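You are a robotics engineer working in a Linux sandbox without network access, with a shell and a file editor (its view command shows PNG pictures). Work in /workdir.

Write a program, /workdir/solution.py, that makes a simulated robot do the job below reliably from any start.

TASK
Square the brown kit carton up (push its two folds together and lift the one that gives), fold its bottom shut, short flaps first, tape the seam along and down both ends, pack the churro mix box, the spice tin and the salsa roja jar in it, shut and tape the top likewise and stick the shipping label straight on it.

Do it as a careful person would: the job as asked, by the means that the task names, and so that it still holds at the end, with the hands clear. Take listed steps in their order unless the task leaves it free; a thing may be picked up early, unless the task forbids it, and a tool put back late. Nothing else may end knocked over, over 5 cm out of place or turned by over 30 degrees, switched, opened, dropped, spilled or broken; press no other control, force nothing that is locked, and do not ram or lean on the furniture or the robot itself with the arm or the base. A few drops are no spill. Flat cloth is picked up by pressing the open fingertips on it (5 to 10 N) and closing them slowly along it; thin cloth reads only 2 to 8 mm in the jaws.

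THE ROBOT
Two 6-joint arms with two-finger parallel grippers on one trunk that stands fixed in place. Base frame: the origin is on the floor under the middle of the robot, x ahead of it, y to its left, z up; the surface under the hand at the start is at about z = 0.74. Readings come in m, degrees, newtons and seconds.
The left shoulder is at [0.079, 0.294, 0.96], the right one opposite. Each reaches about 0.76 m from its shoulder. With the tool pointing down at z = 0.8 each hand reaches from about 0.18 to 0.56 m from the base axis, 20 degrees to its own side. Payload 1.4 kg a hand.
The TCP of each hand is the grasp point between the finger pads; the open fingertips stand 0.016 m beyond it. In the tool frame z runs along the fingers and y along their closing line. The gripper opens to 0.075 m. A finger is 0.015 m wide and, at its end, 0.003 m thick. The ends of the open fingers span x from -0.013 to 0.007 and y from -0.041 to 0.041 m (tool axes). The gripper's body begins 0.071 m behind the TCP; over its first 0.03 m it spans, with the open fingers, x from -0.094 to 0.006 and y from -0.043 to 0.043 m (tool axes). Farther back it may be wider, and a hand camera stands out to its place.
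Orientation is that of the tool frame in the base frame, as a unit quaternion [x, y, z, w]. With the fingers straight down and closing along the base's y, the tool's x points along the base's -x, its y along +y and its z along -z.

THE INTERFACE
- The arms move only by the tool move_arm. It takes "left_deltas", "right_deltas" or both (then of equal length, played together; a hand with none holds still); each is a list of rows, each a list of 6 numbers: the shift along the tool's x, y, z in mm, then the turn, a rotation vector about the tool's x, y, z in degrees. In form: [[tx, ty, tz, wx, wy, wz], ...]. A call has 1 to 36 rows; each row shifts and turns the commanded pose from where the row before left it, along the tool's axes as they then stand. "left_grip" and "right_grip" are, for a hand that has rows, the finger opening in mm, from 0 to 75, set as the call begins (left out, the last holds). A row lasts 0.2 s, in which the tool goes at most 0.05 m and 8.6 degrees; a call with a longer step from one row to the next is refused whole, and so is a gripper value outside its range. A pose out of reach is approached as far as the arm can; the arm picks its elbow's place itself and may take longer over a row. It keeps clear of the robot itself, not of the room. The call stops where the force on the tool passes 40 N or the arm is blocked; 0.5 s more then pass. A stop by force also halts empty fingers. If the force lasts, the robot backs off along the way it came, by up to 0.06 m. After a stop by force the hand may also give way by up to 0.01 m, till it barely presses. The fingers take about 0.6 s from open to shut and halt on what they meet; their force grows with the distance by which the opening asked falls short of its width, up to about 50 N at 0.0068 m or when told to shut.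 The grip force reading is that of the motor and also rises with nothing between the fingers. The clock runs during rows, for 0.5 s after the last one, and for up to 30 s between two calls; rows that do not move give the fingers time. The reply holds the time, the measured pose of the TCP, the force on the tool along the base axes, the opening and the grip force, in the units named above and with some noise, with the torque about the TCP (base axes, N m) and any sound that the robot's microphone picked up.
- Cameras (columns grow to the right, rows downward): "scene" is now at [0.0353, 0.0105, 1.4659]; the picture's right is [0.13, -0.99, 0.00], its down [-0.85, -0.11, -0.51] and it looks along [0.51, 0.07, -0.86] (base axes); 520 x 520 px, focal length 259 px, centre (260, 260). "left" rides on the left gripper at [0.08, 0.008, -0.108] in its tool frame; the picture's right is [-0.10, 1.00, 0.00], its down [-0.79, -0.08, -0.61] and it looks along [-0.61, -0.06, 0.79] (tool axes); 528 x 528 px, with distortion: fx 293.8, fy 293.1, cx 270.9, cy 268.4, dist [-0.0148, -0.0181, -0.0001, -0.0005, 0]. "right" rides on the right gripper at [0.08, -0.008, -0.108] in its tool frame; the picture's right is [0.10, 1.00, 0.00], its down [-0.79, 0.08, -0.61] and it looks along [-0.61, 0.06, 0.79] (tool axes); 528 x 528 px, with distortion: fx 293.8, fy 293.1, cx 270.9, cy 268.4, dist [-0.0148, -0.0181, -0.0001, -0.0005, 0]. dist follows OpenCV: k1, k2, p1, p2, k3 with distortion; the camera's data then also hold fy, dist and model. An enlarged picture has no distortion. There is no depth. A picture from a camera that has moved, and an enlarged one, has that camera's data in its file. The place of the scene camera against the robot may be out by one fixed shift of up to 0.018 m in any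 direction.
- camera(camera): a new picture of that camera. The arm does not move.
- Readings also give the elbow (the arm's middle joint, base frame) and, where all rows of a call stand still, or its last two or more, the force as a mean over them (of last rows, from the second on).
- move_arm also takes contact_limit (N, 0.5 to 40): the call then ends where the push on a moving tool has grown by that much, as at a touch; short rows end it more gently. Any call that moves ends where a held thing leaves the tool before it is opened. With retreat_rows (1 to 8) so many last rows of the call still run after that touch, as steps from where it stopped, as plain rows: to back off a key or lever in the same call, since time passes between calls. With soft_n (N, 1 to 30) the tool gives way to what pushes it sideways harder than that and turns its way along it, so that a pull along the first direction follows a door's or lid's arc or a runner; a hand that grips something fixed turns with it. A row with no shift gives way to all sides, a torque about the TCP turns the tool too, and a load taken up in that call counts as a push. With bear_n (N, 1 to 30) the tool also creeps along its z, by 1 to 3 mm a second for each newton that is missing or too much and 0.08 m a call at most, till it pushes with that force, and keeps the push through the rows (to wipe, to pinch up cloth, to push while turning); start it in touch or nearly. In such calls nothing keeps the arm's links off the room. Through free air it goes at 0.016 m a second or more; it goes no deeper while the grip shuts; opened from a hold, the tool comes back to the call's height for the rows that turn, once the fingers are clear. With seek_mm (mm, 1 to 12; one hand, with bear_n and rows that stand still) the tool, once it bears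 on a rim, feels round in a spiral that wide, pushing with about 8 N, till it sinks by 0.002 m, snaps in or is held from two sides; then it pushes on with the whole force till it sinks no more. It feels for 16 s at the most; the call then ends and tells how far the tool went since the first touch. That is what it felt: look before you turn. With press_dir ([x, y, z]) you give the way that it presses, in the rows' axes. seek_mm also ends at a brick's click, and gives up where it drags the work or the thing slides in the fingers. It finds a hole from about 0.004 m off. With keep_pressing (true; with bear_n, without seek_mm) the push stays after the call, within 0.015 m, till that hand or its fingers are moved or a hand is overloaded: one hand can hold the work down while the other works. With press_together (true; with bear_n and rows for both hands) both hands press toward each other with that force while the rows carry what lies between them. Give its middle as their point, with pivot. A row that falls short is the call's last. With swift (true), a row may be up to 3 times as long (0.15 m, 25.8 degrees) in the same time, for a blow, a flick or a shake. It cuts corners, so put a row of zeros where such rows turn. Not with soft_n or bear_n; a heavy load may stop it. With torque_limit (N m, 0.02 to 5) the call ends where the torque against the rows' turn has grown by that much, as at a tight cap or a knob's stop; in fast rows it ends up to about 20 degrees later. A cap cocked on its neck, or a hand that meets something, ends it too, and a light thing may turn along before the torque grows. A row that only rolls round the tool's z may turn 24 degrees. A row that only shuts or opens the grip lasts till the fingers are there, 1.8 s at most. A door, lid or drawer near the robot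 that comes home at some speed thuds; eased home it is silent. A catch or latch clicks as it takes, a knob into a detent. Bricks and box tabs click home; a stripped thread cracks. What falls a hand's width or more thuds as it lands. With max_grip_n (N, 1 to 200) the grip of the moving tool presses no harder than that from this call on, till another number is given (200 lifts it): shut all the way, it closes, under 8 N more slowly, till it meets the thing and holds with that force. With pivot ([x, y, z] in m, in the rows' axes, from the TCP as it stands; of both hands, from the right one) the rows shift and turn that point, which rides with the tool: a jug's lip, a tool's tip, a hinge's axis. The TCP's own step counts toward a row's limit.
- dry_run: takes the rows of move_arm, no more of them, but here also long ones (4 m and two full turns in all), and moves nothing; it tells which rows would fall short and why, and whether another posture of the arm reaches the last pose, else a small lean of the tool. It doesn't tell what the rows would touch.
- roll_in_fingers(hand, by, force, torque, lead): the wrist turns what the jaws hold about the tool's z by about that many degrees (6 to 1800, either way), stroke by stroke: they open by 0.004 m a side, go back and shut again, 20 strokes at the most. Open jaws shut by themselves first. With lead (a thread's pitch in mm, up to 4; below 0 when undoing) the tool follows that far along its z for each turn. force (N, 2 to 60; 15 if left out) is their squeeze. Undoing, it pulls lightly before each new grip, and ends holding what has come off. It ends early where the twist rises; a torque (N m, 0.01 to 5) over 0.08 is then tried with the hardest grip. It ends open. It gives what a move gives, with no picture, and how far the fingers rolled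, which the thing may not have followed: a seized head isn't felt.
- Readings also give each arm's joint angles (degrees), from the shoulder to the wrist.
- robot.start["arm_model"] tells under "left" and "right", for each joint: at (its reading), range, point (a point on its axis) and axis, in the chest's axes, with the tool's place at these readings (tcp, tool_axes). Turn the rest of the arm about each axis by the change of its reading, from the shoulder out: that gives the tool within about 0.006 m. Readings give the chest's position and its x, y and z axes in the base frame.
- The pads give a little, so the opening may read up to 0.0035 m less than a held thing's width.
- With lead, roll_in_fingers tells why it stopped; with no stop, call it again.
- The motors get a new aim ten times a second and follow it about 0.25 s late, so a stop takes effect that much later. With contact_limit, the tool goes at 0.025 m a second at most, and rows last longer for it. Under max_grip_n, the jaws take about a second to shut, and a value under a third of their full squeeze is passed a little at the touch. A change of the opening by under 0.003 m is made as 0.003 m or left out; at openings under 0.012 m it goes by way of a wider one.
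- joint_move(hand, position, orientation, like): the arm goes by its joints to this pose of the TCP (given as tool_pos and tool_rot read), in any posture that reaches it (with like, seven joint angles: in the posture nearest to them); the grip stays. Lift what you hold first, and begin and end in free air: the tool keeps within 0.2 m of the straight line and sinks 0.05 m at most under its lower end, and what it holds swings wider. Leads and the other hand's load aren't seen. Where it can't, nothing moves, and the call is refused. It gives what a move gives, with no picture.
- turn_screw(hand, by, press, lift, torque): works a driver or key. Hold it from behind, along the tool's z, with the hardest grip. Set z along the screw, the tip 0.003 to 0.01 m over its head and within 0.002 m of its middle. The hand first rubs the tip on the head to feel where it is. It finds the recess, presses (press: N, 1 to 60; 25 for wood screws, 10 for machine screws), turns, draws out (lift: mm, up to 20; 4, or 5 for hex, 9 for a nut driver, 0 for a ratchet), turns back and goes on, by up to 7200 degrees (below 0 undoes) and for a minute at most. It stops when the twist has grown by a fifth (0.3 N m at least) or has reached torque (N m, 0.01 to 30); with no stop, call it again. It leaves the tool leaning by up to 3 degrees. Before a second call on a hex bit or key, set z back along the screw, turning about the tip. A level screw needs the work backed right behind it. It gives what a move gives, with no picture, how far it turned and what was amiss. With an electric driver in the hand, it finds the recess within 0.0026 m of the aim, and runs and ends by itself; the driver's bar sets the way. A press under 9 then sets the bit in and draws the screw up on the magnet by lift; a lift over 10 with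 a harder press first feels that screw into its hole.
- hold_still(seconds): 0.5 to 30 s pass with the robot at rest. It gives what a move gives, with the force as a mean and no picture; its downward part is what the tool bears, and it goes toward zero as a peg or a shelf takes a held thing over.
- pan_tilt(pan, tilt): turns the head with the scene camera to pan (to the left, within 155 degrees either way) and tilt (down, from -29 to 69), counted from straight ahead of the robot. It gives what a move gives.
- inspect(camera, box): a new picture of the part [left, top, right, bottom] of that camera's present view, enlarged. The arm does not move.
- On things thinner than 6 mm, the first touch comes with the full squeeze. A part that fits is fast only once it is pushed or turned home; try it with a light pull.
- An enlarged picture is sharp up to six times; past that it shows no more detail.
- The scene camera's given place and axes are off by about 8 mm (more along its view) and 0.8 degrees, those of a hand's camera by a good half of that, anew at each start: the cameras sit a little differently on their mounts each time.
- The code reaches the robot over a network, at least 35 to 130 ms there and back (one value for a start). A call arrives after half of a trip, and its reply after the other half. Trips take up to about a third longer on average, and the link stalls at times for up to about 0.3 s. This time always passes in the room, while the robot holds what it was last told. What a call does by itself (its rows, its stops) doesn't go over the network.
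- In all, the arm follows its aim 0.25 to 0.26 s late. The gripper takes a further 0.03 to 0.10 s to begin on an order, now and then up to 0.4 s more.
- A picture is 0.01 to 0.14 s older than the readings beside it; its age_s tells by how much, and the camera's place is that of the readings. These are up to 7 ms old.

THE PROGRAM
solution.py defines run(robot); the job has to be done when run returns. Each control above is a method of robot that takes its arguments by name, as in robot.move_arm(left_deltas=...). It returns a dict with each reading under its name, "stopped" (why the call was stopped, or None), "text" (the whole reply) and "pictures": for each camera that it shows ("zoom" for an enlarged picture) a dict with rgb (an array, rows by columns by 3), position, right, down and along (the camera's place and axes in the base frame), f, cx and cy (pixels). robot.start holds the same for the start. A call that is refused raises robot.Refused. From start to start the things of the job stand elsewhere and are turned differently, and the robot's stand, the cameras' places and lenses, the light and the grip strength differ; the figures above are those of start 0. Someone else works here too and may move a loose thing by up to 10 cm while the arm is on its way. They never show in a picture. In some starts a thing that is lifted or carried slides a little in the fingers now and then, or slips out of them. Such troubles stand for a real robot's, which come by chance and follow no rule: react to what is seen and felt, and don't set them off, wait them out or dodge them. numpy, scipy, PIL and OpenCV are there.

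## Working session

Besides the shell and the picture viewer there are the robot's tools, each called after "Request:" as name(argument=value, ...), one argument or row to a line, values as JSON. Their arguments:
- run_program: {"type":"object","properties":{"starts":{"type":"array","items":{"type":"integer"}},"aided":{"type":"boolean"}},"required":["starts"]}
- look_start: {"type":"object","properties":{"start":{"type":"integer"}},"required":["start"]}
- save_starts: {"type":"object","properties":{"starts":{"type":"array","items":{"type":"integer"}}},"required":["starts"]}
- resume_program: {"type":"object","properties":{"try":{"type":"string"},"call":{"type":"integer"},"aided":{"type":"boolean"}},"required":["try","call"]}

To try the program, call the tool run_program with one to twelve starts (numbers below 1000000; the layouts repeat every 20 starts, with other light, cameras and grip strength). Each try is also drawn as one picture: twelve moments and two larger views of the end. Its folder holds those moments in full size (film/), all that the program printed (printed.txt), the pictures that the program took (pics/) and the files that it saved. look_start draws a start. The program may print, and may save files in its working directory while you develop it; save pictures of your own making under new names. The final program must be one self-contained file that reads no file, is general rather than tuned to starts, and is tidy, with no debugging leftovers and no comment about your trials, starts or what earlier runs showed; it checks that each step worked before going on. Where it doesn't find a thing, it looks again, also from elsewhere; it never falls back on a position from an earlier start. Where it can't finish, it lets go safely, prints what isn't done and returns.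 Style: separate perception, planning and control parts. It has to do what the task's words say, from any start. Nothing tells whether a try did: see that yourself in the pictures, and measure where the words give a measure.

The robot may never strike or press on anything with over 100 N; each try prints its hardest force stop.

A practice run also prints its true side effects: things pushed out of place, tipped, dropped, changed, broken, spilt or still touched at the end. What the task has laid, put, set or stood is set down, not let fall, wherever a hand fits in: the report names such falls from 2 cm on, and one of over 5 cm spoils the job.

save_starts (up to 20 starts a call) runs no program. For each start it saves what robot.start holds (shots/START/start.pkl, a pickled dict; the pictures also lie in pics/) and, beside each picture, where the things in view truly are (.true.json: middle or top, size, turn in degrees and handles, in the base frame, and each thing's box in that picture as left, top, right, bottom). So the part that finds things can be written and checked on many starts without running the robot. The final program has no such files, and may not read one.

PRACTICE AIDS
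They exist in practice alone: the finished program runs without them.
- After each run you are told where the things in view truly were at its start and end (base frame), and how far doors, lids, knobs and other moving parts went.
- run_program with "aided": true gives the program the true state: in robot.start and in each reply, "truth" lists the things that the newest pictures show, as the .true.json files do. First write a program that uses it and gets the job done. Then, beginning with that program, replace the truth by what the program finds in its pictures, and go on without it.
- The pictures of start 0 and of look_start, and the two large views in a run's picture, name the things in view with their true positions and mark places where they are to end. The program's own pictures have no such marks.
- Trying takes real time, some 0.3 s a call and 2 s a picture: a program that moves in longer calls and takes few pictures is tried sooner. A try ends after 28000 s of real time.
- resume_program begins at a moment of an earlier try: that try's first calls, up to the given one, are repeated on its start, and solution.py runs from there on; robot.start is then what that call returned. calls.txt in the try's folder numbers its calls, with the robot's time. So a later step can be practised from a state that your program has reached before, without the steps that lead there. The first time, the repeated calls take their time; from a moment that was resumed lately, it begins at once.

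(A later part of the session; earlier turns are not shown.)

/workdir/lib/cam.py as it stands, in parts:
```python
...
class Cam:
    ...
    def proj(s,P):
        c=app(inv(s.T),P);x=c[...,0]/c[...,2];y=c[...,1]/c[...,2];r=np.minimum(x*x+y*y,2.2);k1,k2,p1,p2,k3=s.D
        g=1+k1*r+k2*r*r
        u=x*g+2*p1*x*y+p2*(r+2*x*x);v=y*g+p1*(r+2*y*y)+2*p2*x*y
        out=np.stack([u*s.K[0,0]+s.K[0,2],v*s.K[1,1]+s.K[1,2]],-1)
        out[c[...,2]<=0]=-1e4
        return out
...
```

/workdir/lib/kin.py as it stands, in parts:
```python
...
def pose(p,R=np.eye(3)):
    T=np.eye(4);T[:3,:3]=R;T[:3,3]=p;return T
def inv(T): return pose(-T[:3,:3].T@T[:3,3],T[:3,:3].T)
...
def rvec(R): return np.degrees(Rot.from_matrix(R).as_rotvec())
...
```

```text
truly, at the start (base frame, m): brown kit carton middle [0.505, -0.167, 0.742], turned -98.0 degrees; churro mix box middle [0.557, 0.034, 0.759], turned -47.0 degrees; brown kit carton inside top [0.461, -0.16, 0.818], turned -98.0 degrees; spice tin middle [0.438, 0.047, 0.756], turned -130.0 degrees; salsa roja jar middle [0.491, 0.171, 0.76], turned 171.0 degrees; shipping label middle [0.682, 0.081, 0.815], turned -95.0 degrees; brown kit carton back bottom flap middle [0.395, -0.302, 0.751], turned to 0.0 degrees (shut 90.0, open 0.0); brown kit carton front bottom flap middle [0.417, -0.154, 0.742], turned to 0.0 degrees (shut 90.0, open 0.0); brown kit carton left bottom flap middle [0.426, -0.12, 0.748], turned to 0.0 degrees (shut 90.0, open 0.0); brown kit carton back wall middle [0.483, -0.315, 0.751], turned to 178.0 degrees (shut 90.0, open 0.0); brown kit carton left wall middle [0.51, -0.132, 0.748], turned to 2.0 degrees (shut 90.0, open 0.0); brown kit carton back top flap middle [0.57, -0.328, 0.751], turned to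 0.0 degrees (shut 90.0, open 0.0); brown kit carton front top flap middle [0.593, -0.18, 0.742], turned to 0.0 degrees (shut 90.0, open 0.0); brown kit carton left top flap middle [0.594, -0.145, 0.748], turned to 0.0 degrees (shut 90.0, open 0.0); folded teal t-shirt middle [0.576, 0.638, 0.791], turned -90.0 degrees; folded teal t-shirt middle [0.578, 0.645, 0.771], turned -89.0 degrees
truly, at the end (base frame, m): brown kit carton middle [0.505, -0.167, 0.742], turned -98.0 degrees; churro mix box middle [0.557, 0.034, 0.759], turned -47.0 degrees; brown kit carton inside top [0.461, -0.16, 0.818], turned -98.0 degrees; spice tin middle [0.438, 0.047, 0.756], turned -130.0 degrees; salsa roja jar middle [0.491, 0.171, 0.76], turned 171.0 degrees; shipping label middle [0.682, 0.081, 0.815], turned -95.0 degrees; brown kit carton right bottom flap middle [0.393, -0.337, 0.744], turned to -0.0 degrees (shut 90.0, open 0.0); brown kit carton back bottom flap middle [0.395, -0.302, 0.751], turned to 0.0 degrees (shut 90.0, open 0.0); brown kit carton right wall middle [0.477, -0.35, 0.744], turned to 2.0 degrees (shut 90.0, open 0.0); folded teal t-shirt middle [0.576, 0.638, 0.791], turned -90.0 degrees; brown kit carton back wall middle [0.483, -0.315, 0.751], turned to 178.0 degrees (shut 90.0, open 0.0); folded teal t-shirt middle [0.578, 0.645, 0.771], turned -89.0 degrees
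truly, parts that move: brown kit carton back bottom flap turns from 90 (shut) to 0 (open) degrees: 0 at the start, 0 to 0 on the way, 0 at the end; brown kit carton front bottom flap turns from 90 (shut) to 0 (open) degrees: 0 at the start, 0 to 0 on the way, 0 at the end; brown kit carton left bottom flap turns from 90 (shut) to 0 (open) degrees: 0 at the start, 0 to 0 on the way, 0 at the end; brown kit carton back wall turns from 90 (shut) to 0 (open) degrees: 178 at the start, 178 to 178 on the way, 178 at the end; brown kit carton left wall turns from 90 (shut) to 0 (open) degrees: 2 at the start, 2 to 2 on the way, 2 at the end; brown kit carton back top flap turns from 90 (shut) to 0 (open) degrees: 0 at the start, 0 to 0 on the way, 0 at the end; brown kit carton front top flap turns from 90 (shut) to 0 (open) degrees: 0 at the start, 0 to 0 on the way, 0 at the end; brown kit carton left top flap turns from 90 (shut) to 0 (open) degrees: 0 at the start, 0 to 0 on the way, 0 at the end

start 7: the program ran to its end; ended at 38 s after 44 calls; force stops 0; side effects: none; picture: runs/020_start7/film.png
truly, at the start (base frame, m): brown kit carton middle [0.433, -0.083, 0.742], turned -72.0 degrees; churro mix box middle [0.374, 0.121, 0.759], turned -42.0 degrees; brown kit carton inside top [0.391, -0.097, 0.818], turned -72.0 degrees; spice tin middle [0.496, 0.271, 0.756], turned 59.0 degrees; salsa roja jar middle [0.507, 0.117, 0.76], turned -73.0 degrees; shipping label middle [0.626, 0.145, 0.815], turned -116.0 degrees; brown kit carton front bottom flap middle [0.349, -0.111, 0.742], turned to 0.0 degrees (shut 90.0, open 0.0); brown kit carton back bottom flap middle [0.395, -0.253, 0.751], turned to 0.0 degrees (shut 90.0, open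 0.0); brown kit carton left bottom flap middle [0.342, -0.076, 0.748], turned to 0.0 degrees (shut 90.0, open 0.0); brown kit carton back wall middle [0.48, -0.226, 0.751], turned to 178.0 degrees (shut 90.0, open 0.0); brown kit carton left wall middle [0.423, -0.05, 0.748], turned to 2.0 degrees (shut 90.0, open 0.0); brown kit carton front top flap middle [0.518, -0.056, 0.742], turned to 0.0 degrees (shut 90.0, open 0.0); brown kit carton left top flap middle [0.503, -0.024, 0.748], turned to 0.0 degrees (shut 90.0, open 0.0); brown kit carton back top flap middle [0.564, -0.198, 0.751], turned to 0.0 degrees (shut 90.0, open 0.0); red tape gun middle [0.49, -0.447, 0.769], turned 20.0 degrees; label feeder middle [0.649, 0.134, 0.777], turned -116.0 degrees
truly, at the end (base frame, m): brown kit carton middle [0.433, -0.083, 0.742], turned -72.0 degrees; churro mix box middle [0.374, 0.121, 0.759], turned -42.0 degrees; brown kit carton inside top [0.391, -0.097, 0.818], turned -72.0 degrees; spice tin middle [0.496, 0.271, 0.756], turned 59.0 degrees; salsa roja jar middle [0.507, 0.117, 0.76], turned -73.0 degrees; shipping label middle [0.626, 0.145, 0.815], turned -116.0 degrees; folded teal t-shirt middle [0.476, 0.738, 0.791], turned -90.0 degrees; red tape gun middle [0.49, -0.447, 0.769], turned 20.0 degrees; folded teal t-shirt middle [0.466, 0.739, 0.75], turned -91.0 degrees; brown kit carton right bottom flap middle [0.41, -0.285, 0.744], turned to -0.0 degrees (shut 90.0, open 0.0); brown kit carton back bottom flap middle [0.395, -0.253, 0.751], turned to 0.0 degrees (shut 90.0, open 0.0)
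truly, parts that move: brown kit carton front bottom flap turns from 90 (shut) to 0 (open) degrees: 0 at the start, 0 to 0 on the way, 0 at the end; brown kit carton back bottom flap turns from 90 (shut) to 0 (open) degrees: 0 at the start, 0 to 0 on the way, 0 at the end; brown kit carton left bottom flap turns from 90 (shut) to 0 (open) degrees: 0 at the start, 0 to 0 on the way, 0 at the end; brown kit carton back wall turns from 90 (shut) to 0 (open) degrees: 178 at the start, 178 to 178 on the way, 178 at the end; brown kit carton left wall turns from 90 (shut) to 0 (open) degrees: 2 at the start, 2 to 2 on the way, 2 at the end; brown kit carton front top flap turns from 90 (shut) to 0 (open) degrees: 0 at the start, 0 to 0 on the way, 0 at the end; brown kit carton left top flap turns from 90 (shut) to 0 (open) degrees: 0 at the start, 0 to 0 on the way, 0 at the end; brown kit carton back top flap turns from 90 (shut) to 0 (open) degrees: 0 at the start, 0 to 0 on the way, 0 at the end

start 8: the program ran to its end; ended at 34 s after 44 calls; force stops 0; side effects: none; picture: runs/020_start8/film.png
truly, at the start (base frame, m): churro mix box middle [0.463, -0.071, 0.759], turned 16.0 degrees; brown kit carton inside top [0.47, -0.25, 0.818], turned -91.0 degrees; spice tin middle [0.481, 0.07, 0.756], turned -80.0 degrees; salsa roja jar middle [0.322, -0.052, 0.76], turned 94.0 degrees; shipping label middle [0.595, -0.052, 0.815], turned -89.0 degrees; brown kit carton left bottom flap middle [0.43, -0.215, 0.748], turned to 0.0 degrees (shut 90.0, open 0.0); brown kit carton front bottom flap middle [0.426, -0.25, 0.742], turned to 0.0 degrees (shut 90.0, open 0.0); folded teal t-shirt middle [0.476, 0.538, 0.791], turned -90.0 degrees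; brown kit carton back bottom flap middle [0.424, -0.4, 0.751], turned to 0.0 degrees (shut 90.0, open 0.0); folded teal t-shirt middle [0.478, 0.545, 0.771], turned -89.0 degrees; folded teal t-shirt middle [0.466, 0.539, 0.75], turned -91.0 degrees; brown kit carton left wall middle [0.515, -0.215, 0.748], turned to 2.0 degrees (shut 90.0, open 0.0); brown kit carton back wall middle [0.513, -0.4, 0.751], turned to 178.0 degrees (shut 90.0, open 0.0); brown kit carton left top flap middle [0.6, -0.216, 0.748], turned to 0.0 degrees (shut 90.0, open 0.0); brown kit carton front top flap middle [0.603, -0.251, 0.742], turned to 0.0 degrees (shut 90.0, open 0.0); brown kit carton back top flap middle [0.602, -0.401, 0.751], turned to 0.0 degrees (shut 90.0, open 0.0)
truly, at the end (base frame, m): brown kit carton middle [0.514, -0.251, 0.742], turned -91.0 degrees; churro mix box middle [0.463, -0.071, 0.759], turned 16.0 degrees; brown kit carton inside top [0.47, -0.25, 0.818], turned -91.0 degrees; spice tin middle [0.481, 0.07, 0.756], turned -80.0 degrees; salsa roja jar middle [0.322, -0.052, 0.76], turned 94.0 degrees; shipping label middle [0.595, -0.052, 0.815], turned -89.0 degrees; folded teal t-shirt middle [0.476, 0.538, 0.791], turned -90.0 degrees; folded teal t-shirt middle [0.478, 0.545, 0.771], turned -89.0 degrees; brown kit carton right bottom flap middle [0.428, -0.435, 0.744], turned to -0.0 degrees (shut 90.0, open 0.0); brown kit carton back bottom flap middle [0.424, -0.4, 0.751], turned to 0.0 degrees (shut 90.0, open 0.0); folded teal t-shirt middle [0.466, 0.539, 0.75], turned -91.0 degrees; red tape gun middle [0.469, -0.615, 0.769], turned 0.0 degrees; brown kit carton back wall middle [0.513, -0.4, 0.751], turned to 178.0 degrees (shut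 90.0, open 0.0)
truly, parts that move: brown kit carton left bottom flap turns from 90 (shut) to 0 (open) degrees: 0 at the start, 0 to 0 on the way, 0 at the end; brown kit carton front bottom flap turns from 90 (shut) to 0 (open) degrees: 0 at the start, 0 to 0 on the way, 0 at the end; brown kit carton back bottom flap turns from 90 (shut) to 0 (open) degrees: 0 at the start, 0 to 0 on the way, 0 at the end; brown kit carton left wall turns from 90 (shut) to 0 (open) degrees: 2 at the start, 2 to 2 on the way, 2 at the end; brown kit carton back wall turns from 90 (shut) to 0 (open) degrees: 178 at the start, 178 to 178 on the way, 178 at the end; brown kit carton left top flap turns from 90 (shut) to 0 (open) degrees: 0 at the start, 0 to 0 on the way, 0 at the end; brown kit carton front top flap turns from 90 (shut) to 0 (open) degrees: 0 at the start, 0 to 0 on the way, 0 at the end; brown kit carton back top flap turns from 90 (shut) to 0 (open) degrees: 0 at the start, 0 to 0 on the way, 0 at the end

start 9: the program ran to its end; ended at 35 s after 44 calls; force stops 0; side effects: none; picture: runs/020_start9/film.png
truly, at the start (base frame, m): brown kit carton middle [0.499, -0.206, 0.742], turned -73.0 degrees; churro mix box middle [0.515, 0.013, 0.759], turned 36.0 degrees; brown kit carton inside top [0.456, -0.219, 0.818], turned -73.0 degrees; spice tin middle [0.394, 0.043, 0.756], turned 78.0 degrees; salsa roja jar middle [0.426, 0.236, 0.76], turned 0.0 degrees; shipping label middle [0.627, 0.05, 0.815], turned -93.0 degrees; brown kit carton left bottom flap middle [0.407, -0.197, 0.748], turned to 0.0 degrees (shut 90.0, open 0.0); brown kit carton front bottom flap middle [0.414, -0.232, 0.742], turned to 0.0 degrees (shut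 90.0, open 0.0); brown kit carton left wall middle [0.488, -0.172, 0.748], turned to 2.0 degrees (shut 90.0, open 0.0); brown kit carton back bottom flap middle [0.457, -0.375, 0.751], turned to 0.0 degrees (shut 90.0, open 0.0); brown kit carton back wall middle [0.542, -0.349, 0.751], turned to 178.0 degrees (shut 90.0, open 0.0); brown kit carton left top flap middle [0.57, -0.148, 0.748], turned to 0.0 degrees (shut 90.0, open 0.0); brown kit carton front top flap middle [0.584, -0.18, 0.742], turned to 0.0 degrees (shut 90.0, open 0.0); brown kit carton back top flap middle [0.627, -0.324, 0.751], turned to 0.0 degrees (shut 90.0, open 0.0); label feeder middle [0.653, 0.049, 0.777], turned -93.0 degrees
truly, at the end (base frame, m): brown kit carton middle [0.499, -0.206, 0.742], turned -73.0 degrees; churro mix box middle [0.515, 0.013, 0.759], turned 36.0 degrees; brown kit carton inside top [0.456, -0.219, 0.818], turned -73.0 degrees; spice tin middle [0.394, 0.043, 0.756], turned 78.0 degrees; salsa roja jar middle [0.426, 0.236, 0.76], turned 0.0 degrees; shipping label middle [0.627, 0.05, 0.815], turned -93.0 degrees; folded teal t-shirt middle [0.476, 0.638, 0.791], turned -90.0 degrees; folded teal t-shirt middle [0.478, 0.645, 0.771], turned -89.0 degrees; folded teal t-shirt middle [0.466, 0.639, 0.75], turned -91.0 degrees; red tape gun middle [0.469, -0.634, 0.769], turned 22.0 degrees; brown kit carton back bottom flap middle [0.457, -0.375, 0.751], turned to 0.0 degrees (shut 90.0, open 0.0); brown kit carton right bottom flap middle [0.471, -0.408, 0.744], turned to -0.0 degrees (shut 90.0, open 0.0)
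truly, parts that move: brown kit carton left bottom flap turns from 90 (shut) to 0 (open) degrees: 0 at the start, 0 to 0 on the way, 0 at the end; brown kit carton front bottom flap turns from 90 (shut) to 0 (open) degrees: 0 at the start, 0 to 0 on the way, 0 at the end; brown kit carton left wall turns from 90 (shut) to 0 (open) degrees: 2 at the start, 2 to 2 on the way, 2 at the end; brown kit carton back bottom flap turns from 90 (shut) to 0 (open) degrees: 0 at the start, 0 to 0 on the way, 0 at the end; brown kit carton back wall turns from 90 (shut) to 0 (open) degrees: 178 at the start, 178 to 178 on the way, 178 at the end; brown kit carton left top flap turns from 90 (shut) to 0 (open) degrees: 0 at the start, 0 to 0 on the way, 0 at the end; brown kit carton front top flap turns from 90 (shut) to 0 (open) degrees: 0 at the start, 0 to 0 on the way, 0 at the end; brown kit carton back top flap turns from 90 (shut) to 0 (open) degrees: 0 at the start, 0 to 0 on the way, 0 at the end

start 10: the program ran to its end; ended at 36 s after 44 calls; force stops 0; side effects: none; picture: runs/020_start10/film.png
truly, at the start (base frame, m): brown kit carton middle [0.32, -0.099, 0.742], turned -77.0 degrees; churro mix box middle [0.384, 0.129, 0.759], turned -108.0 degrees; brown kit carton inside top [0.277, -0.11, 0.818], turned -77.0 degrees; spice tin middle [0.29, 0.168, 0.756], turned 98.0 degrees; salsa roja jar middle [0.291, 0.302, 0.76], turned -4.0 degrees; shipping label middle [0.503, 0.183, 0.815], turned -124.0 degrees; brown kit carton left bottom flap middle [0.229, -0.084, 0.748], turned to 0.0 degrees (shut 90.0, open 0.0); brown kit carton left wall middle [0.312, -0.065, 0.748], turned to 2.0 degrees (shut 90.0, open 0.0);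 brown kit carton front bottom flap middle [0.234, -0.12, 0.742], turned to 0.0 degrees (shut 90.0, open 0.0); label feeder middle [0.524, 0.169, 0.777], turned -124.0 degrees; brown kit carton left top flap middle [0.395, -0.046, 0.748], turned to 0.0 degrees (shut 90.0, open 0.0); brown kit carton front top flap middle [0.407, -0.079, 0.742], turned to 0.0 degrees (shut 90.0, open 0.0); brown kit carton back bottom flap middle [0.268, -0.266, 0.751], turned to 0.0 degrees (shut 90.0, open 0.0); brown kit carton back wall middle [0.354, -0.245, 0.751], turned to 178.0 degrees (shut 90.0, open 0.0); brown kit carton back top flap middle [0.441, -0.225, 0.751], turned to 0.0 degrees (shut 90.0, open 0.0)
truly, at the end (base frame, m): brown kit carton middle [0.32, -0.099, 0.742], turned -77.0 degrees; churro mix box middle [0.384, 0.129, 0.759], turned -108.0 degrees; brown kit carton inside top [0.277, -0.11, 0.818], turned -77.0 degrees; spice tin middle [0.29, 0.168, 0.756], turned 98.0 degrees; salsa roja jar middle [0.291, 0.302, 0.76], turned -4.0 degrees; shipping label middle [0.503, 0.183, 0.815], turned -124.0 degrees; brown kit carton right bottom flap middle [0.28, -0.299, 0.744], turned to -0.0 degrees (shut 90.0, open 0.0); folded teal t-shirt middle [0.426, 0.738, 0.791], turned -90.0 degrees; red tape gun middle [0.453, -0.477, 0.769], turned -13.0 degrees; brown kit carton back bottom flap middle [0.268, -0.266, 0.751], turned to 0.0 degrees (shut 90.0, open 0.0); folded teal t-shirt middle [0.428, 0.745, 0.771], turned -89.0 degrees; folded teal t-shirt middle [0.416, 0.739, 0.75], turned -91.0 degrees; brown kit carton right wall middle [0.362, -0.28, 0.744], turned to 2.0 degrees (shut 90.0, open 0.0); brown kit carton back wall middle [0.354, -0.245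, 0.751], turned to 178.0 degrees (shut 90.0, open 0.0)
truly, parts that move: brown kit carton left bottom flap turns from 90 (shut) to 0 (open) degrees: 0 at the start, 0 to 0 on the way, 0 at the end; brown kit carton left wall turns from 90 (shut) to 0 (open) degrees: 2 at the start, 2 to 2 on the way, 2 at the end; brown kit carton front bottom flap turns from 90 (shut) to 0 (open) degrees: 0 at the start, 0 to 0 on the way, 0 at the end; brown kit carton left top flap turns from 90 (shut) to 0 (open) degrees: 0 at the start, 0 to 0 on the way, 0 at the end; brown kit carton front top flap turns from 90 (shut) to 0 (open) degrees: 0 at the start, 0 to 0 on the way, 0 at the end; brown kit carton back bottom flap turns from 90 (shut) to 0 (open) degrees: 0 at the start, 0 to 0 on the way, 0 at the end; brown kit carton back wall turns from 90 (shut) to 0 (open) degrees: 178 at the start, 178 to 178 on the way, 178 at the end; brown kit carton back top flap turns from 90 (shut) to 0 (open) degrees: 0 at the start, 0 to 0 on the way, 0 at the end

start 11: the program ran to its end; ended at 37 s after 44 calls; force stops 0; side effects: none; picture: runs/020_start11/film.png
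truly, at the start (base frame, m): churro mix box middle [0.493, 0.223, 0.759], turned -29.0 degrees; brown kit carton inside top [0.474, -0.186, 0.818], turned -106.0 degrees; spice tin middle [0.515, 0.047, 0.756], turned -58.0 degrees; salsa roja jar middle [0.389, -0.048, 0.76], turned -86.0 degrees; shipping label middle [0.648, 0.03, 0.815], turned -74.0 degrees; folded teal t-shirt middle [0.526, 0.588, 0.791], turned -90.0 degrees; folded teal t-shirt middle [0.528, 0.595, 0.771], turned -89.0 degrees; folded teal t-shirt middle [0.516, 0.589, 0.75], turned -91.0 degrees; brown kit carton front bottom flap middle [0.432, -0.174, 0.742], turned to 0.0 degrees (shut 90.0, open 0.0); brown kit carton left bottom flap middle [0.445, -0.141, 0.748], turned to 0.0 degrees (shut 90.0, open 0.0); brown kit carton back bottom flap middle [0.391, -0.318, 0.751], turned to 0.0 degrees (shut 90.0, open 0.0); brown kit carton left wall middle [0.527, -0.164, 0.748], turned to 2.0 degrees (shut 90.0, open 0.0); brown kit carton back wall middle [0.477, -0.342, 0.751], turned to 178.0 degrees (shut 90.0, open 0.0); brown kit carton left top flap middle [0.608, -0.186, 0.748], turned to 0.0 degrees (shut 90.0, open 0.0); brown kit carton front top flap middle [0.603, -0.221, 0.742], turned to 0.0 degrees (shut 90.0, open 0.0); brown kit carton back top flap middle [0.563, -0.366, 0.751], turned to 0.0 degrees (shut 90.0, open 0.0)
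truly, at the end (base frame, m): brown kit carton middle [0.517, -0.198, 0.742], turned -106.0 degrees; churro mix box middle [0.493, 0.223, 0.759], turned -29.0 degrees; brown kit carton inside top [0.474, -0.186, 0.818], turned -106.0 degrees; spice tin middle [0.515, 0.047, 0.756], turned -58.0 degrees; salsa roja jar middle [0.389, -0.048, 0.76], turned -86.0 degrees; shipping label middle [0.648, 0.03, 0.815], turned -74.0 degrees; brown kit carton right bottom flap middle [0.386, -0.353, 0.744], turned to -0.0 degrees (shut 90.0, open 0.0); brown kit carton back bottom flap middle [0.391, -0.318, 0.751], turned to 0.0 degrees (shut 90.0, open 0.0); folded teal t-shirt middle [0.526, 0.588, 0.791], turned -90.0 degrees; folded teal t-shirt middle [0.528, 0.595, 0.771], turned -89.0 degrees; folded teal t-shirt middle [0.516, 0.589, 0.75], turned -91.0 degrees; brown kit carton back wall middle [0.477, -0.342, 0.751], turned to 178.0 degrees (shut 90.0, open 0.0); red tape gun middle [0.554, -0.572, 0.769], turned 3.0 degrees
truly, parts that move: brown kit carton front bottom flap turns from 90 (shut) to 0 (open) degrees: 0 at the start, 0 to 0 on the way, 0 at the end; brown kit carton left bottom flap turns from 90 (shut) to 0 (open) degrees: 0 at the start, 0 to 0 on the way, 0 at the end; brown kit carton back bottom flap turns from 90 (shut) to 0 (open) degrees: 0 at the start, 0 to 0 on the way, 0 at the end; brown kit carton left wall turns from 90 (shut) to 0 (open) degrees: 2 at the start, 2 to 2 on the way, 2 at the end; brown kit carton back wall turns from 90 (shut) to 0 (open) degrees: 178 at the start, 178 to 178 on the way, 178 at the end; brown kit carton left top flap turns from 90 (shut) to 0 (open) degrees: 0 at the start, 0 to 0 on the way, 0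 at the end; brown kit carton front top flap turns from 90 (shut) to 0 (open) degrees: 0 at the start, 0 to 0 on the way, 0 at the end; brown kit carton back top flap turns from 90 (shut) to 0 (open) degrees: 0 at the start, 0 to 0 on the way, 0 at the end
```

```bash
cd /workdir; for d in runs/02[0-9]* runs/03*; do echo $d $(stat -c '%w' $d/state.pkl | cut -c12-19) $(stat -c '%y' $d/state.pkl | cut -c12-19) $(tail -1 $d/calls.txt) $(cat $d/log.txt | head -3); done
```

```text
runs/020_start0 18:36:33 18:38:15 44 33.8 s joint_move
runs/020_start1 18:35:15 18:37:05 44 37.1 s joint_move
runs/020_start10 18:36:33 18:38:16 44 36.0 s joint_move
runs/020_start11 18:35:52 18:37:42 44 36.9 s joint_move
runs/020_start2 18:35:50 18:37:28 44 32.9 s joint_move
runs/020_start3 18:35:59 18:37:40 44 35.4 s joint_move
runs/020_start4 18:36:34 18:38:15 44 33.5 s joint_move
runs/020_start5 18:35:14 18:36:51 44 33.5 s joint_move
runs/020_start6 18:35:12 18:36:54 44 33.4 s joint_move
runs/020_start7 18:36:37 18:38:26 44 38.0 s joint_move
runs/020_start8 18:35:53 18:37:33 44 33.5 s joint_move
runs/020_start9 18:35:16 18:36:58 44 35.0 s joint_move
runs/03*stat: cannot statx 'runs/03*/state.pkl': No such file or directory
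stat: cannot statx 'runs/03*/state.pkl': No such file or directory
tail: cannot open 'runs/03*/calls.txt' for reading: No such file or directory
cat: 'runs/03*/log.txt': No such file or directory
```

```bash
cd /workdir
cat > lib/sv.py <<'EOF'
import pickle,cv2,glob
def survey(s):
    out=pickle.load(open(sorted(glob.glob(f'/workdir/runs/*_start{s}/survey.pkl'))[-1],'rb'))
    for o in out: o['pic']['rgb']=cv2.imdecode(o['pic']['rgb'],1)
    return out
def sheet(ims,path,cols=5,size=320):
    import numpy as np
    ims=[cv2.resize(i,(size,size),interpolation=cv2.INTER_AREA) for i in ims];ims+=[ims[0]*0]*(-len(ims)%cols)
    cv2.imwrite(path,np.vstack([np.hstack(ims[i:i+cols]) for i in range(0,len(ims),cols)])[...,::-1])
EOF
python - <<'EOF'
import sys;sys.path.insert(0,'lib')
from sv import *
o=survey(5);sheet([x['pic']['rgb'] for x in o],'m.png',6,300);print([x['pic']['rgb'].shape for x in o][:5],o[5]['pic'].keys())
EOF
```

```text
[(520, 520, 3), (520, 520, 3), (520, 520, 3), (520, 520, 3), (528, 528, 3)] dict_keys(['position', 'right', 'down', 'along', 'f', 'cx', 'cy', 'fy', 'dist', 'model', 'age_s', 'rgb'])
```

View /workdir/m.png

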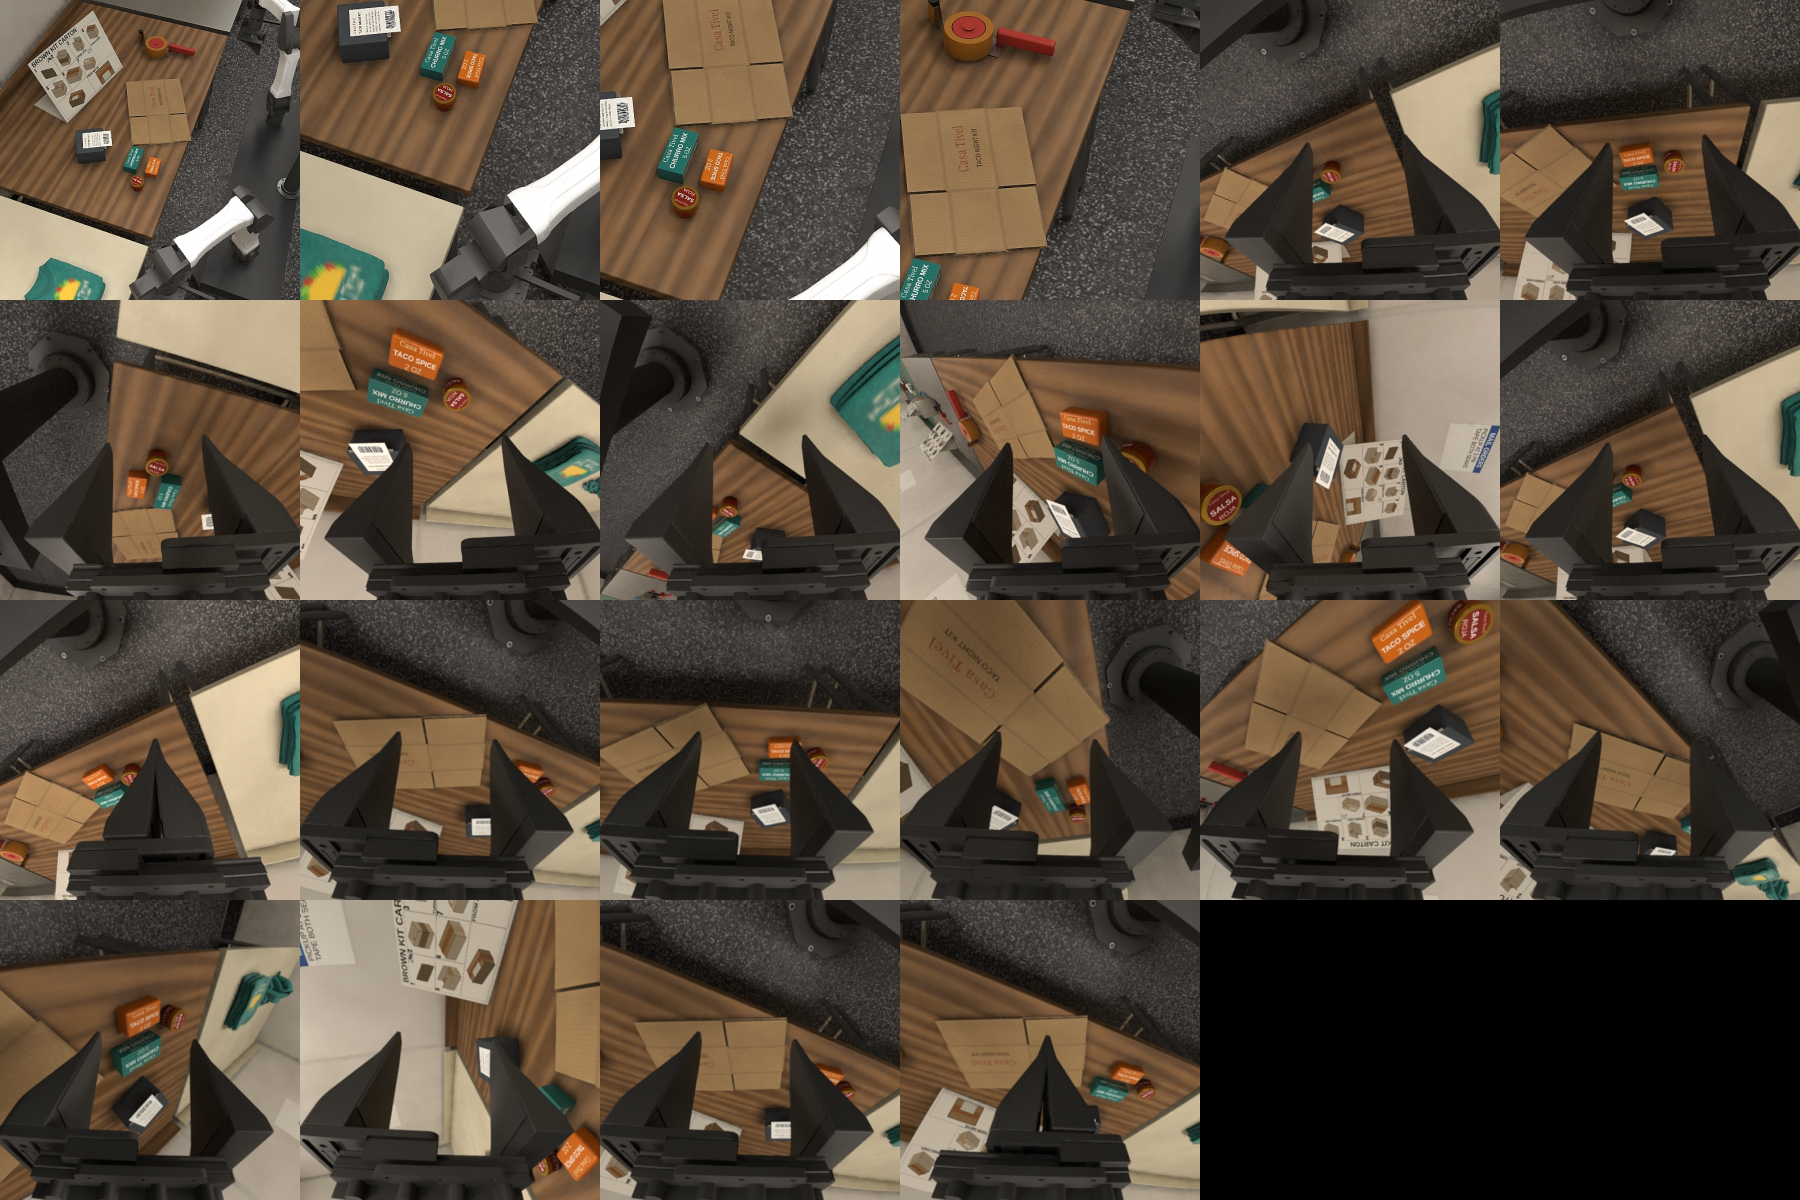

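```bash
cd /workdir; cat > dev/ba.py <<'EOF'
import sys;sys.path.insert(0,'/workdir/lib')
from mot import *;from cam import *;from sv import *
from scipy.optimize import least_squares
from scipy.sparse import lil_matrix
sift=cv2.SIFT_create(3000,contrastThreshold=.012)
def feats(c,hand):
    F=[]
    for z,box,res in [(.75,(.15,.95,-.8,.6),.0012),(0,(-.7,.7,-1.,1.),.003)]:
        im=c.top(z,*box,res);g=cv2.cvtColor(im,cv2.COLOR_RGB2GRAY)
        m=np.full(c.rgb.shape,255,np.uint8)
        if hand: m[430:]=0
        c2=Cam.__new__(Cam);c2.__dict__=dict(c.__dict__,rgb=m);ok=cv2.erode(c2.top(z,*box,res)[...,0],np.ones((15,15)))
        g=cv2.createCLAHE(2,(8,8)).apply(g)
        k=sift.detect(g,ok)
        for p in k: p.angle=0
        k=list({p.pt:p for p in k}.values())
        if len(k)<3: F.append((np.zeros((0,3)),None,None));continue
        k,d=sift.compute(g,k);P=np.array([[box[1]-p.pt[1]*res,box[3]-p.pt[0]*res,z] for p in k])
        F.append((P,d,c.proj(P)))
    return F
def matches(o):
    cams=[Cam(x['pic']) for x in o];F=[feats(c,x['h']) for c,x in zip(cams,o)];M=[]
    for i in range(len(o)):
        for j in range(i):
            if o[i]['h'] is None and o[j]['h'] is None: continue
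            for l,rad in ((0,.08),(1,.25)):
                (P,d,u),(Q,e,v)=F[i][l],F[j][l]
                if len(P)<8 or len(Q)<8: continue
                D=np.sqrt(np.maximum((d*d).sum(1)[:,None]+(e*e).sum(1)-2*d@e.T,0));D[np.hypot(P[:,None,0]-Q[:,0],P[:,None,1]-Q[:,1])>rad]=1e3
                b=np.argpartition(D,1,axis=1)[:,:2];r=np.arange(len(P));k=np.where((D[r,b[:,0]]<.72*D[r,b[:,1]])&(D[r,b[:,0]]<260))[0]
                if len(k)<10: continue
                H,inl=cv2.findHomography(P[k,:2],Q[b[k,0],:2],cv2.RANSAC,[.0025,.008][l])
                if H is None or inl.sum()<10: continue
                k=k[inl.ravel()>0];k=k[np.linspace(0,len(k)-1,min(40,len(k))).astype(int)]
                M.append((i,j,l,u[k],v[b[k,0]]))
    return cams,M
if __name__=='__main__':
    for s in map(int,sys.argv[1:]):
        o=survey(s);cams,M=matches(o);pickle.dump(M,open(f'/tmp/m{s}.pkl','wb'))
        n=np.zeros((len(o),2),int)
        for i,j,l,u,v in M: n[i,l]+=len(u);n[j,l]+=len(u)
        print(s,n.T)
EOF
time python dev/ba.py 0 5 2 8
```

```text
0 [[530 335 497 234 701 729 311 331 218 552 148 690 645 600 653 613 600 439 313  76 577 586]
 [ 52  23  21   0 183 214  11   0 139   0   0 184 189 138 228  16  15 108   0   0 139 134]]
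5 [[115 214 195  70 327 560 303 348  86 391 123 303 355 240 239 275 458 141 364  15 241 353]
 [494 480 480 435 757 760 446 440 744 625   0 756 760 757 752 433 600 746 465   0 759 749]]
2 [[220 252 449 280 228 409 151 452  24 496  14 230 292 487 582 473 533 351 385  83 469 538]
 [413 320 360 294 662 669 350 361 488 436   0 678 674 685 696 203 155 633 413   0 686 678]]
8 [[331 251 508 354 417 587 322 447 122 484 189 441 542 487 550 489 680 383 339 161 479 581]
 [151  58  80  78 360 525 143  11 399   0   0 360 360 381 518 102   0 394  10   0 360 360]]
real	2m38.093s
user	3m44.908s
sys	0m11.672s
```

```bash
cd /workdir; cat > dev/ba2.py <<'EOF'
import sys;sys.path.insert(0,'/workdir/lib')
from mot import *;from cam import *;from sv import *
from scipy.optimize import least_squares
np.set_printoptions(precision=1,suppress=True,linewidth=200)
def dT(v): return pose(v[:3]*.001,Rot.from_rotvec(np.radians(v[3:])).as_matrix())
def load(s):
    o=survey(s);M=pickle.load(open(f'/tmp/m{s}.pkl','rb'));cams=[Cam(x['pic']) for x in o]
    I,J,Lv,A,B=[],[],[],[],[]
    for i,j,l,u,v in M:
        k=np.linspace(0,len(u)-1,min(14,len(u))).astype(int);u,v=u[k],v[k]
        I+=[i]*len(u);J+=[j]*len(u);Lv+=[l]*len(u);A.append(cams[i].ray(u)@cams[i].T[:3,:3]);B.append(cams[j].ray(v)@cams[j].T[:3,:3])
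    return o,cams,(np.array(I),np.array(J),np.array(Lv),np.vstack(A),np.vstack(B))
def resid(Ts,D):
    I,J,Lv,A,B=D;z=np.where(Lv==0,.744,0.)
    def hit(K,R):
        d=np.einsum('nij,nj->ni',Ts[K,:3,:3],R);o=Ts[K,:3,3];t=(z-o[:,2])/d[:,2];return (o+d*t[:,None])[:,:2],d[:,:2]/d[:,2:],t
    p,sp,tp=hit(I,A);q,sq,tq=hit(J,B);e=p-q;w=sp-sq;n=np.linalg.norm(w,axis=1)+1e-9;w=w/n[:,None]
    sig=np.maximum(np.minimum(tp,1.2)*np.minimum(1,np.where(I<4,.4,1)),tq*np.where(J<4,.3,1))/294
    return np.r_[(e[:,0]*w[:,1]-e[:,1]*w[:,0])/sig,(e*w).sum(1)/np.hypot(sig,n*np.where(Lv==0,.008,.001))]
def free(o,cams,D):
    n=len(o);T0=np.array([c.T for c in cams]);idx=[0]*4+list(range(1,n-3))
    def Ts(x):
        x=x.reshape(-1,6);return np.array([pose(T[:3,3]+x[k,:3]*.001,Rot.from_rotvec(np.radians(x[k,3:])).as_matrix()@T[:3,:3]) for T,k in zip(T0,idx)])
    f=lambda x: np.r_[resid(Ts(x),D),(x.reshape(-1,6)/[10,10,10,3,3,3]).ravel()]
    r=least_squares(f,np.zeros(6*(n-3)),loss='soft_l1',max_nfev=25);return Ts(r.x),r.x.reshape(-1,6),np.median(np.abs(resid(Ts(r.x),D)))
if __name__=='__main__':
  for s in map(int,sys.argv[1:]):
    o,cams,D=load(s);Ts,x,e=free(o,cams,D);print('start',s,'res',e,'scene',x[0]);pickle.dump(Ts,open(f'/tmp/T{s}.pkl','wb'))
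    for k in range(4,len(o)):
        d=inv(o[k]['T'][o[k]['h']]);a=d@cams[k].T;b=d@Ts[k]
        print(o[k]['h'][0],o[k]['q'][o[k]['h']].round(),'world',x[k-3],'tool',(b[:3,3]-a[:3,3])*1e3,rvec(b[:3,:3]@a[:3,:3].T))
EOF
time python dev/ba2.py 5 8 0
```

```text
start 5 res 0.33740621684053895 scene [  6.8 -14.4 -41.6  -0.    2.2   2.1]
l [  7.   3.  97.  80.  90. -13.] world [ -0.7 -12.5 -32.1  -0.4   2.6   0.9] tool [ -3.3 -11.9  32.2] [ 1.2  2.3 -0.9]
l [40. 16. 82. 82. 90. 40.] world [  5.5  -5.6 -31.3   0.6   2.1   0.7] tool [-5.3 -5.3 31.4] [-0.6  2.1 -0.7]
l [  9.  31.  69.  79.  90. -61.] world [ -9.   -6.  -35.9  -0.2   2.8   1. ] tool [ -2.6 -10.7  35.9] [ 2.7  0.7 -1. ]
l [ 35.  39.  51.  84. 105.  70.] world [  2.6  -0.3 -31.1   0.7   2.4   0.6] tool [ 6.7 -1.7 30.5] [-2.1  1.6 -0.1]
l [-22.  12.  94.  74.  90. -66.] world [ -4.7 -22.2 -36.2  -1.1   3.    0.8] tool [-12.7 -18.9  36.1] [ 2.8  1.3 -0.8]
l [12. 28. 99. 40. 46. 17.] world [-15.6  -7.  -21.3   0.1   1.8   1. ] tool [15.9 10.  19.9] [-0.1  0.5 -2. ]
l [ 25.  12. 134. -37. 114. -82.] world [  5.5  -3.7 -26.4   1.1   3.9   1.1] tool [ -3.7 -23.6  13. ] [3.9 1.4 0.7]
l [  7.   3.  98.  80.  90. -13.] world [  1.7 -13.  -32.4  -0.3   2.7   0.7] tool [ -6.4 -11.6  32.4] [ 1.2  2.5 -0.7]
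l [  7.   3.  97.  80.  90. -13.] world [  0.9 -12.6 -32.2  -0.4   2.8   0.8] tool [ -5.3 -11.4  32.2] [ 1.3  2.5 -0.8]
r [  7.   3.  97.  80.  90. -13.] world [  2.9  11.8 -23.6  -1.2  -0.5  -1.3] tool [-6.8  9.9 23.7] [ 1.3 -0.1  1.3]
r [40. 16. 82. 82. 90. 40.] world [  1.6   9.1 -30.1  -0.7  -1.4  -1.1] tool [-1.6  8.9 30.2] [ 0.7 -1.4  1.1]
r [  9.  32.  68.  80.  90. -61.] world [ -5.7  12.2 -25.7  -1.3   0.1  -1.2] tool [-9.6  9.6 25.6] [0.4 1.3 1.2]
r [ 35.  38.  52.  84. 105.  69.] world [  2.9   6.5 -29.7  -0.5  -1.9  -1.1] tool [ 9.3  6.9 28.3] [-0.3 -1.8  1.2]
r [-22.  12.  94.  74.  90. -66.] world [  0.6  14.  -18.6  -1.5   0.5  -1. ] tool [-10.3   9.5  18.6] [0.8 1.4 1. ]
r [12. 28. 99. 40. 46. 17.] world [ -3.7  12.2 -17.5  -1.6   1.4  -0.8] tool [ 3.9 -3.7 21. ] [1.6 0.5 1.5]
r [ 25.  12. 133. -36. 114. -82.] world [-13.2   1.7 -17.8   2.4   1.    0. ] tool [-1.5 20.9 -7.5] [-1.  -0.7  2.2]
r [  7.   3.  98.  80.  90. -13.] world [  4.3  12.  -24.2  -1.4  -0.5  -0.9] tool [-8.4  9.7 24.1] [1.5 0.  1. ]
r [  7.   2.  98.  80.  90. -13.] world [  4.9  12.3 -25.1  -1.3  -0.5  -1. ] tool [-8.8  9.9 25. ] [1.4 0.  1. ]
start 8 res 0.4688725947349105 scene [ -5.8   8.3 -61.5  -0.3  -1.6  -0.6]
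l [  7.   3.  98.  80.  90. -13.] world [  0.5  -5.  -39.1  -0.9  -2.5  -0.7] tool [-2.  -4.7 39.1] [-0.  -2.6  0.6]
l [40. 16. 82. 82. 90. 40.] world [ -1.5   1.5 -38.5  -0.4  -2.2  -0.8] tool [ 1.6  1.8 38.4] [ 0.4 -2.2  0.8]
l [  8.  31.  69.  80.  90. -62.] world [  1.1 -10.1 -36.3  -1.   -2.1  -0.8] tool [-9.9 -2.5 36.3] [-1.7 -1.6  0.8]
l [ 35.  38.  52.  84. 105.  69.] world [ -2.6   2.7 -33.8  -0.3  -1.8  -0.6] tool [ 9.7  3.8 32.3] [ 1.5 -1.3  0.3]
l [-21.  12.  94.  74.  90. -66.] world [  1.1 -13.6 -38.7  -1.   -2.7  -0.7] tool [-10.7  -8.9  38.6] [-1.2 -2.6  0.7]
l [12. 28. 99. 40. 46. 17.] world [  4.5   2.2 -38.1  -1.2  -2.7  -1.4] tool [-4.1 28.5 25.4] [ 1.3 -0.9  2.9]
l [ 26.  12. 133. -37. 114. -82.] world [  1.5  -3.4 -34.4  -0.4  -2.3  -1.4] tool [ -3.2 -32.5  11.4] [-2.3 -1.5  0. ]
l [  7.   3.  98.  80.  90. -13.] world [  0.9  -5.8 -39.5  -0.7  -2.4  -0.9] tool [-3.3 -4.9 39.4] [-0.2 -2.5  0.9]
l [  7.   3.  97.  80.  90. -13.] world [  1.3  -4.1 -40.4  -0.8  -2.4  -0.8] tool [-2.9 -3.4 40.3] [-0.  -2.5  0.8]
r [  7.   3.  97.  80.  90. -13.] world [  0.1   4.4 -32.4   1.4  -1.2   1.8] tool [-1.6  3.9 32.4] [-0.9 -1.6 -1.9]
r [40. 16. 82. 82. 90. 40.] world [ -1.4  -2.2 -32.8   0.5  -0.9   1.9] tool [ 1.3 -2.4 32.8] [-0.5 -0.9 -1.9]
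r [  8.  31.  69.  80.  90. -61.] world [  0.6  10.  -25.7   0.5  -0.7   1.5] tool [-9.8  3.  25.6] [ 0.5 -0.7 -1.5]
r [ 35.  39.  52.  84. 105.  70.] world [ -7.2  -0.4 -30.5  -0.2  -0.7   1.8] tool [13.9 -4.4 27.8] [-0.7 -0.7 -1.7]
r [-21.  12.  94.  74.  90. -66.] world [ -1.5  13.7 -27.3   1.2  -1.9   1.9] tool [-8.9 10.7 27.2] [ 0.5 -2.2 -1.9]
r [12. 28. 98. 41. 46. 17.] world [  1.4  -4.9 -38.1   2.   -3.7   2.4] tool [ -0.9 -30.4  23.5] [-2.  -1.  -4.3]
r [ 26.  12. 134. -37. 114. -82.] world [  3.5  -2.7 -15.4  -2.3   0.    1.8] tool [ 2.7 13.7  7.7] [-0.  -1.1 -2.8]
r [  7.   3.  98.  80.  90. -13.] world [  1.    5.8 -32.1   1.2  -1.1   2.1] tool [-3.1  5.1 32.1] [-0.7 -1.5 -2.1]
r [  7.   3.  97.  80.  90. -13.] world [  0.8   4.8 -32.8   1.3  -1.2   1.9] tool [-2.6  4.3 32.8] [-0.8 -1.6 -1.9]
start 0 res 0.35221492293448564 scene [33.2 13.  14.6 -3.   4.4 -0.6]
l [  7.   3.  97.  79.  90. -13.] world [  1.5   7.3 -25.2  -2.6  -0.8   1.5] tool [ 1.3  7.4 25.2] [ 2.1 -1.6 -1.5]
l [40. 16. 82. 82. 90. 40.] world [ -2.4   0.6 -15.   -3.8  -0.2   1.3] tool [ 2.5  0.7 14.9] [ 3.8 -0.2 -1.3]
l [  9.  31.  69.  80.  90. -61.] world [  4.3  14.2 -45.3  -5.1  -0.3   1.2] tool [11.8  8.8 45.4] [ 1.5 -4.9 -1.2]
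l [ 35.  38.  52.  84. 105.  69.] world [  4.1  -4.9 -12.2  -3.9   0.2   1.6] tool [ 2.8 -6.4 11.9] [ 2.6  2.3 -2.4]
l [-22.  11.  94.  74.  90. -66.] world [  4.4  12.5 -37.5  -1.4  -0.6   1.1] tool [ 5.7 11.8 37.6] [ 0.6 -1.5 -1.1]
l [12. 28. 99. 41. 46. 17.] world [-14.  -11.5 -23.9  -1.9  -1.7   0.9] tool [14.2  8.6 25. ] [ 1.9 -1.9  0.6]
l [ 25.  12. 133. -37. 114. -82.] world [-7.   1.  -7.7 -4.4  0.8  0.7] tool [ 1.  -9.4 -4.5] [ 0.8 -0.6 -4.5]
l [  7.   3.  98.  80.  90. -13.] world [  2.1   7.2 -25.9  -2.5  -0.7   1.4] tool [ 0.3  7.5 25.9] [ 2.1 -1.5 -1.3]
l [  7.   3.  98.  80.  90. -13.] world [  2.    7.2 -25.8  -2.5  -0.7   1.4] tool [ 0.5  7.5 25.9] [ 2.1 -1.6 -1.4]
r [  7.   3.  97.  80.  90. -13.] world [-4.5 -9.2 11.  -1.5  0.1 -0.4] tool [  7.3  -7.1 -11.1] [1.3 0.6 0.3]
r [40. 16. 82. 82. 90. 40.] world [-5.5  0.9  2.2 -1.6  0.2 -0.6] tool [ 5.4  0.9 -2.2] [1.6 0.2 0.6]
r [  9.  31.  69.  80.  90. -61.] world [ 9.3 -9.9  6.3 -1.5  2.4 -0.4] tool [  6.1 -12.2  -6.2] [-1.7  2.3  0.4]
r [ 35.  38.  52.  84. 105.  70.] world [-24.3   3.6 -26.   -3.7  -3.1  -0.2] tool [ 28.3 -11.1  19. ] [ 1.3 -4.7 -0.1]
r [-22.  12.  94.  74.  90. -67.] world [ -6.2 -19.2  19.3  -1.6   0.6  -0.4] tool [ 18.   -9.2 -19.3] [0.7 1.5 0.4]
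r [12. 28. 99. 40. 46. 17.] world [ -9.  -11.2  -3.9  -2.3   0.2  -0.8] tool [  9.  -10.6  -5.3] [ 2.3 -0.4  0.7]
r [ 25.  12. 133. -37. 114. -82.] world [75.  14.6 61.  -2.3 17.  -3.6] tool [-14.5 -80.3  54. ] [-17.    4.1  -1.1]
r [  7.   3.  98.  80.  90. -13.] world [-4.7 -8.9 11.3 -1.6  0.2 -0.3] tool [  7.6  -6.8 -11.2] [1.4 0.7 0.3]
r [  7.   3.  98.  80.  90. -13.] world [-4.6 -8.8 10.6 -1.5  0.2 -0.4] tool [  7.4  -6.7 -10.5] [1.3 0.7 0.4]
real	0m17.573s
user	0m31.814s
sys	0m0.111s
```

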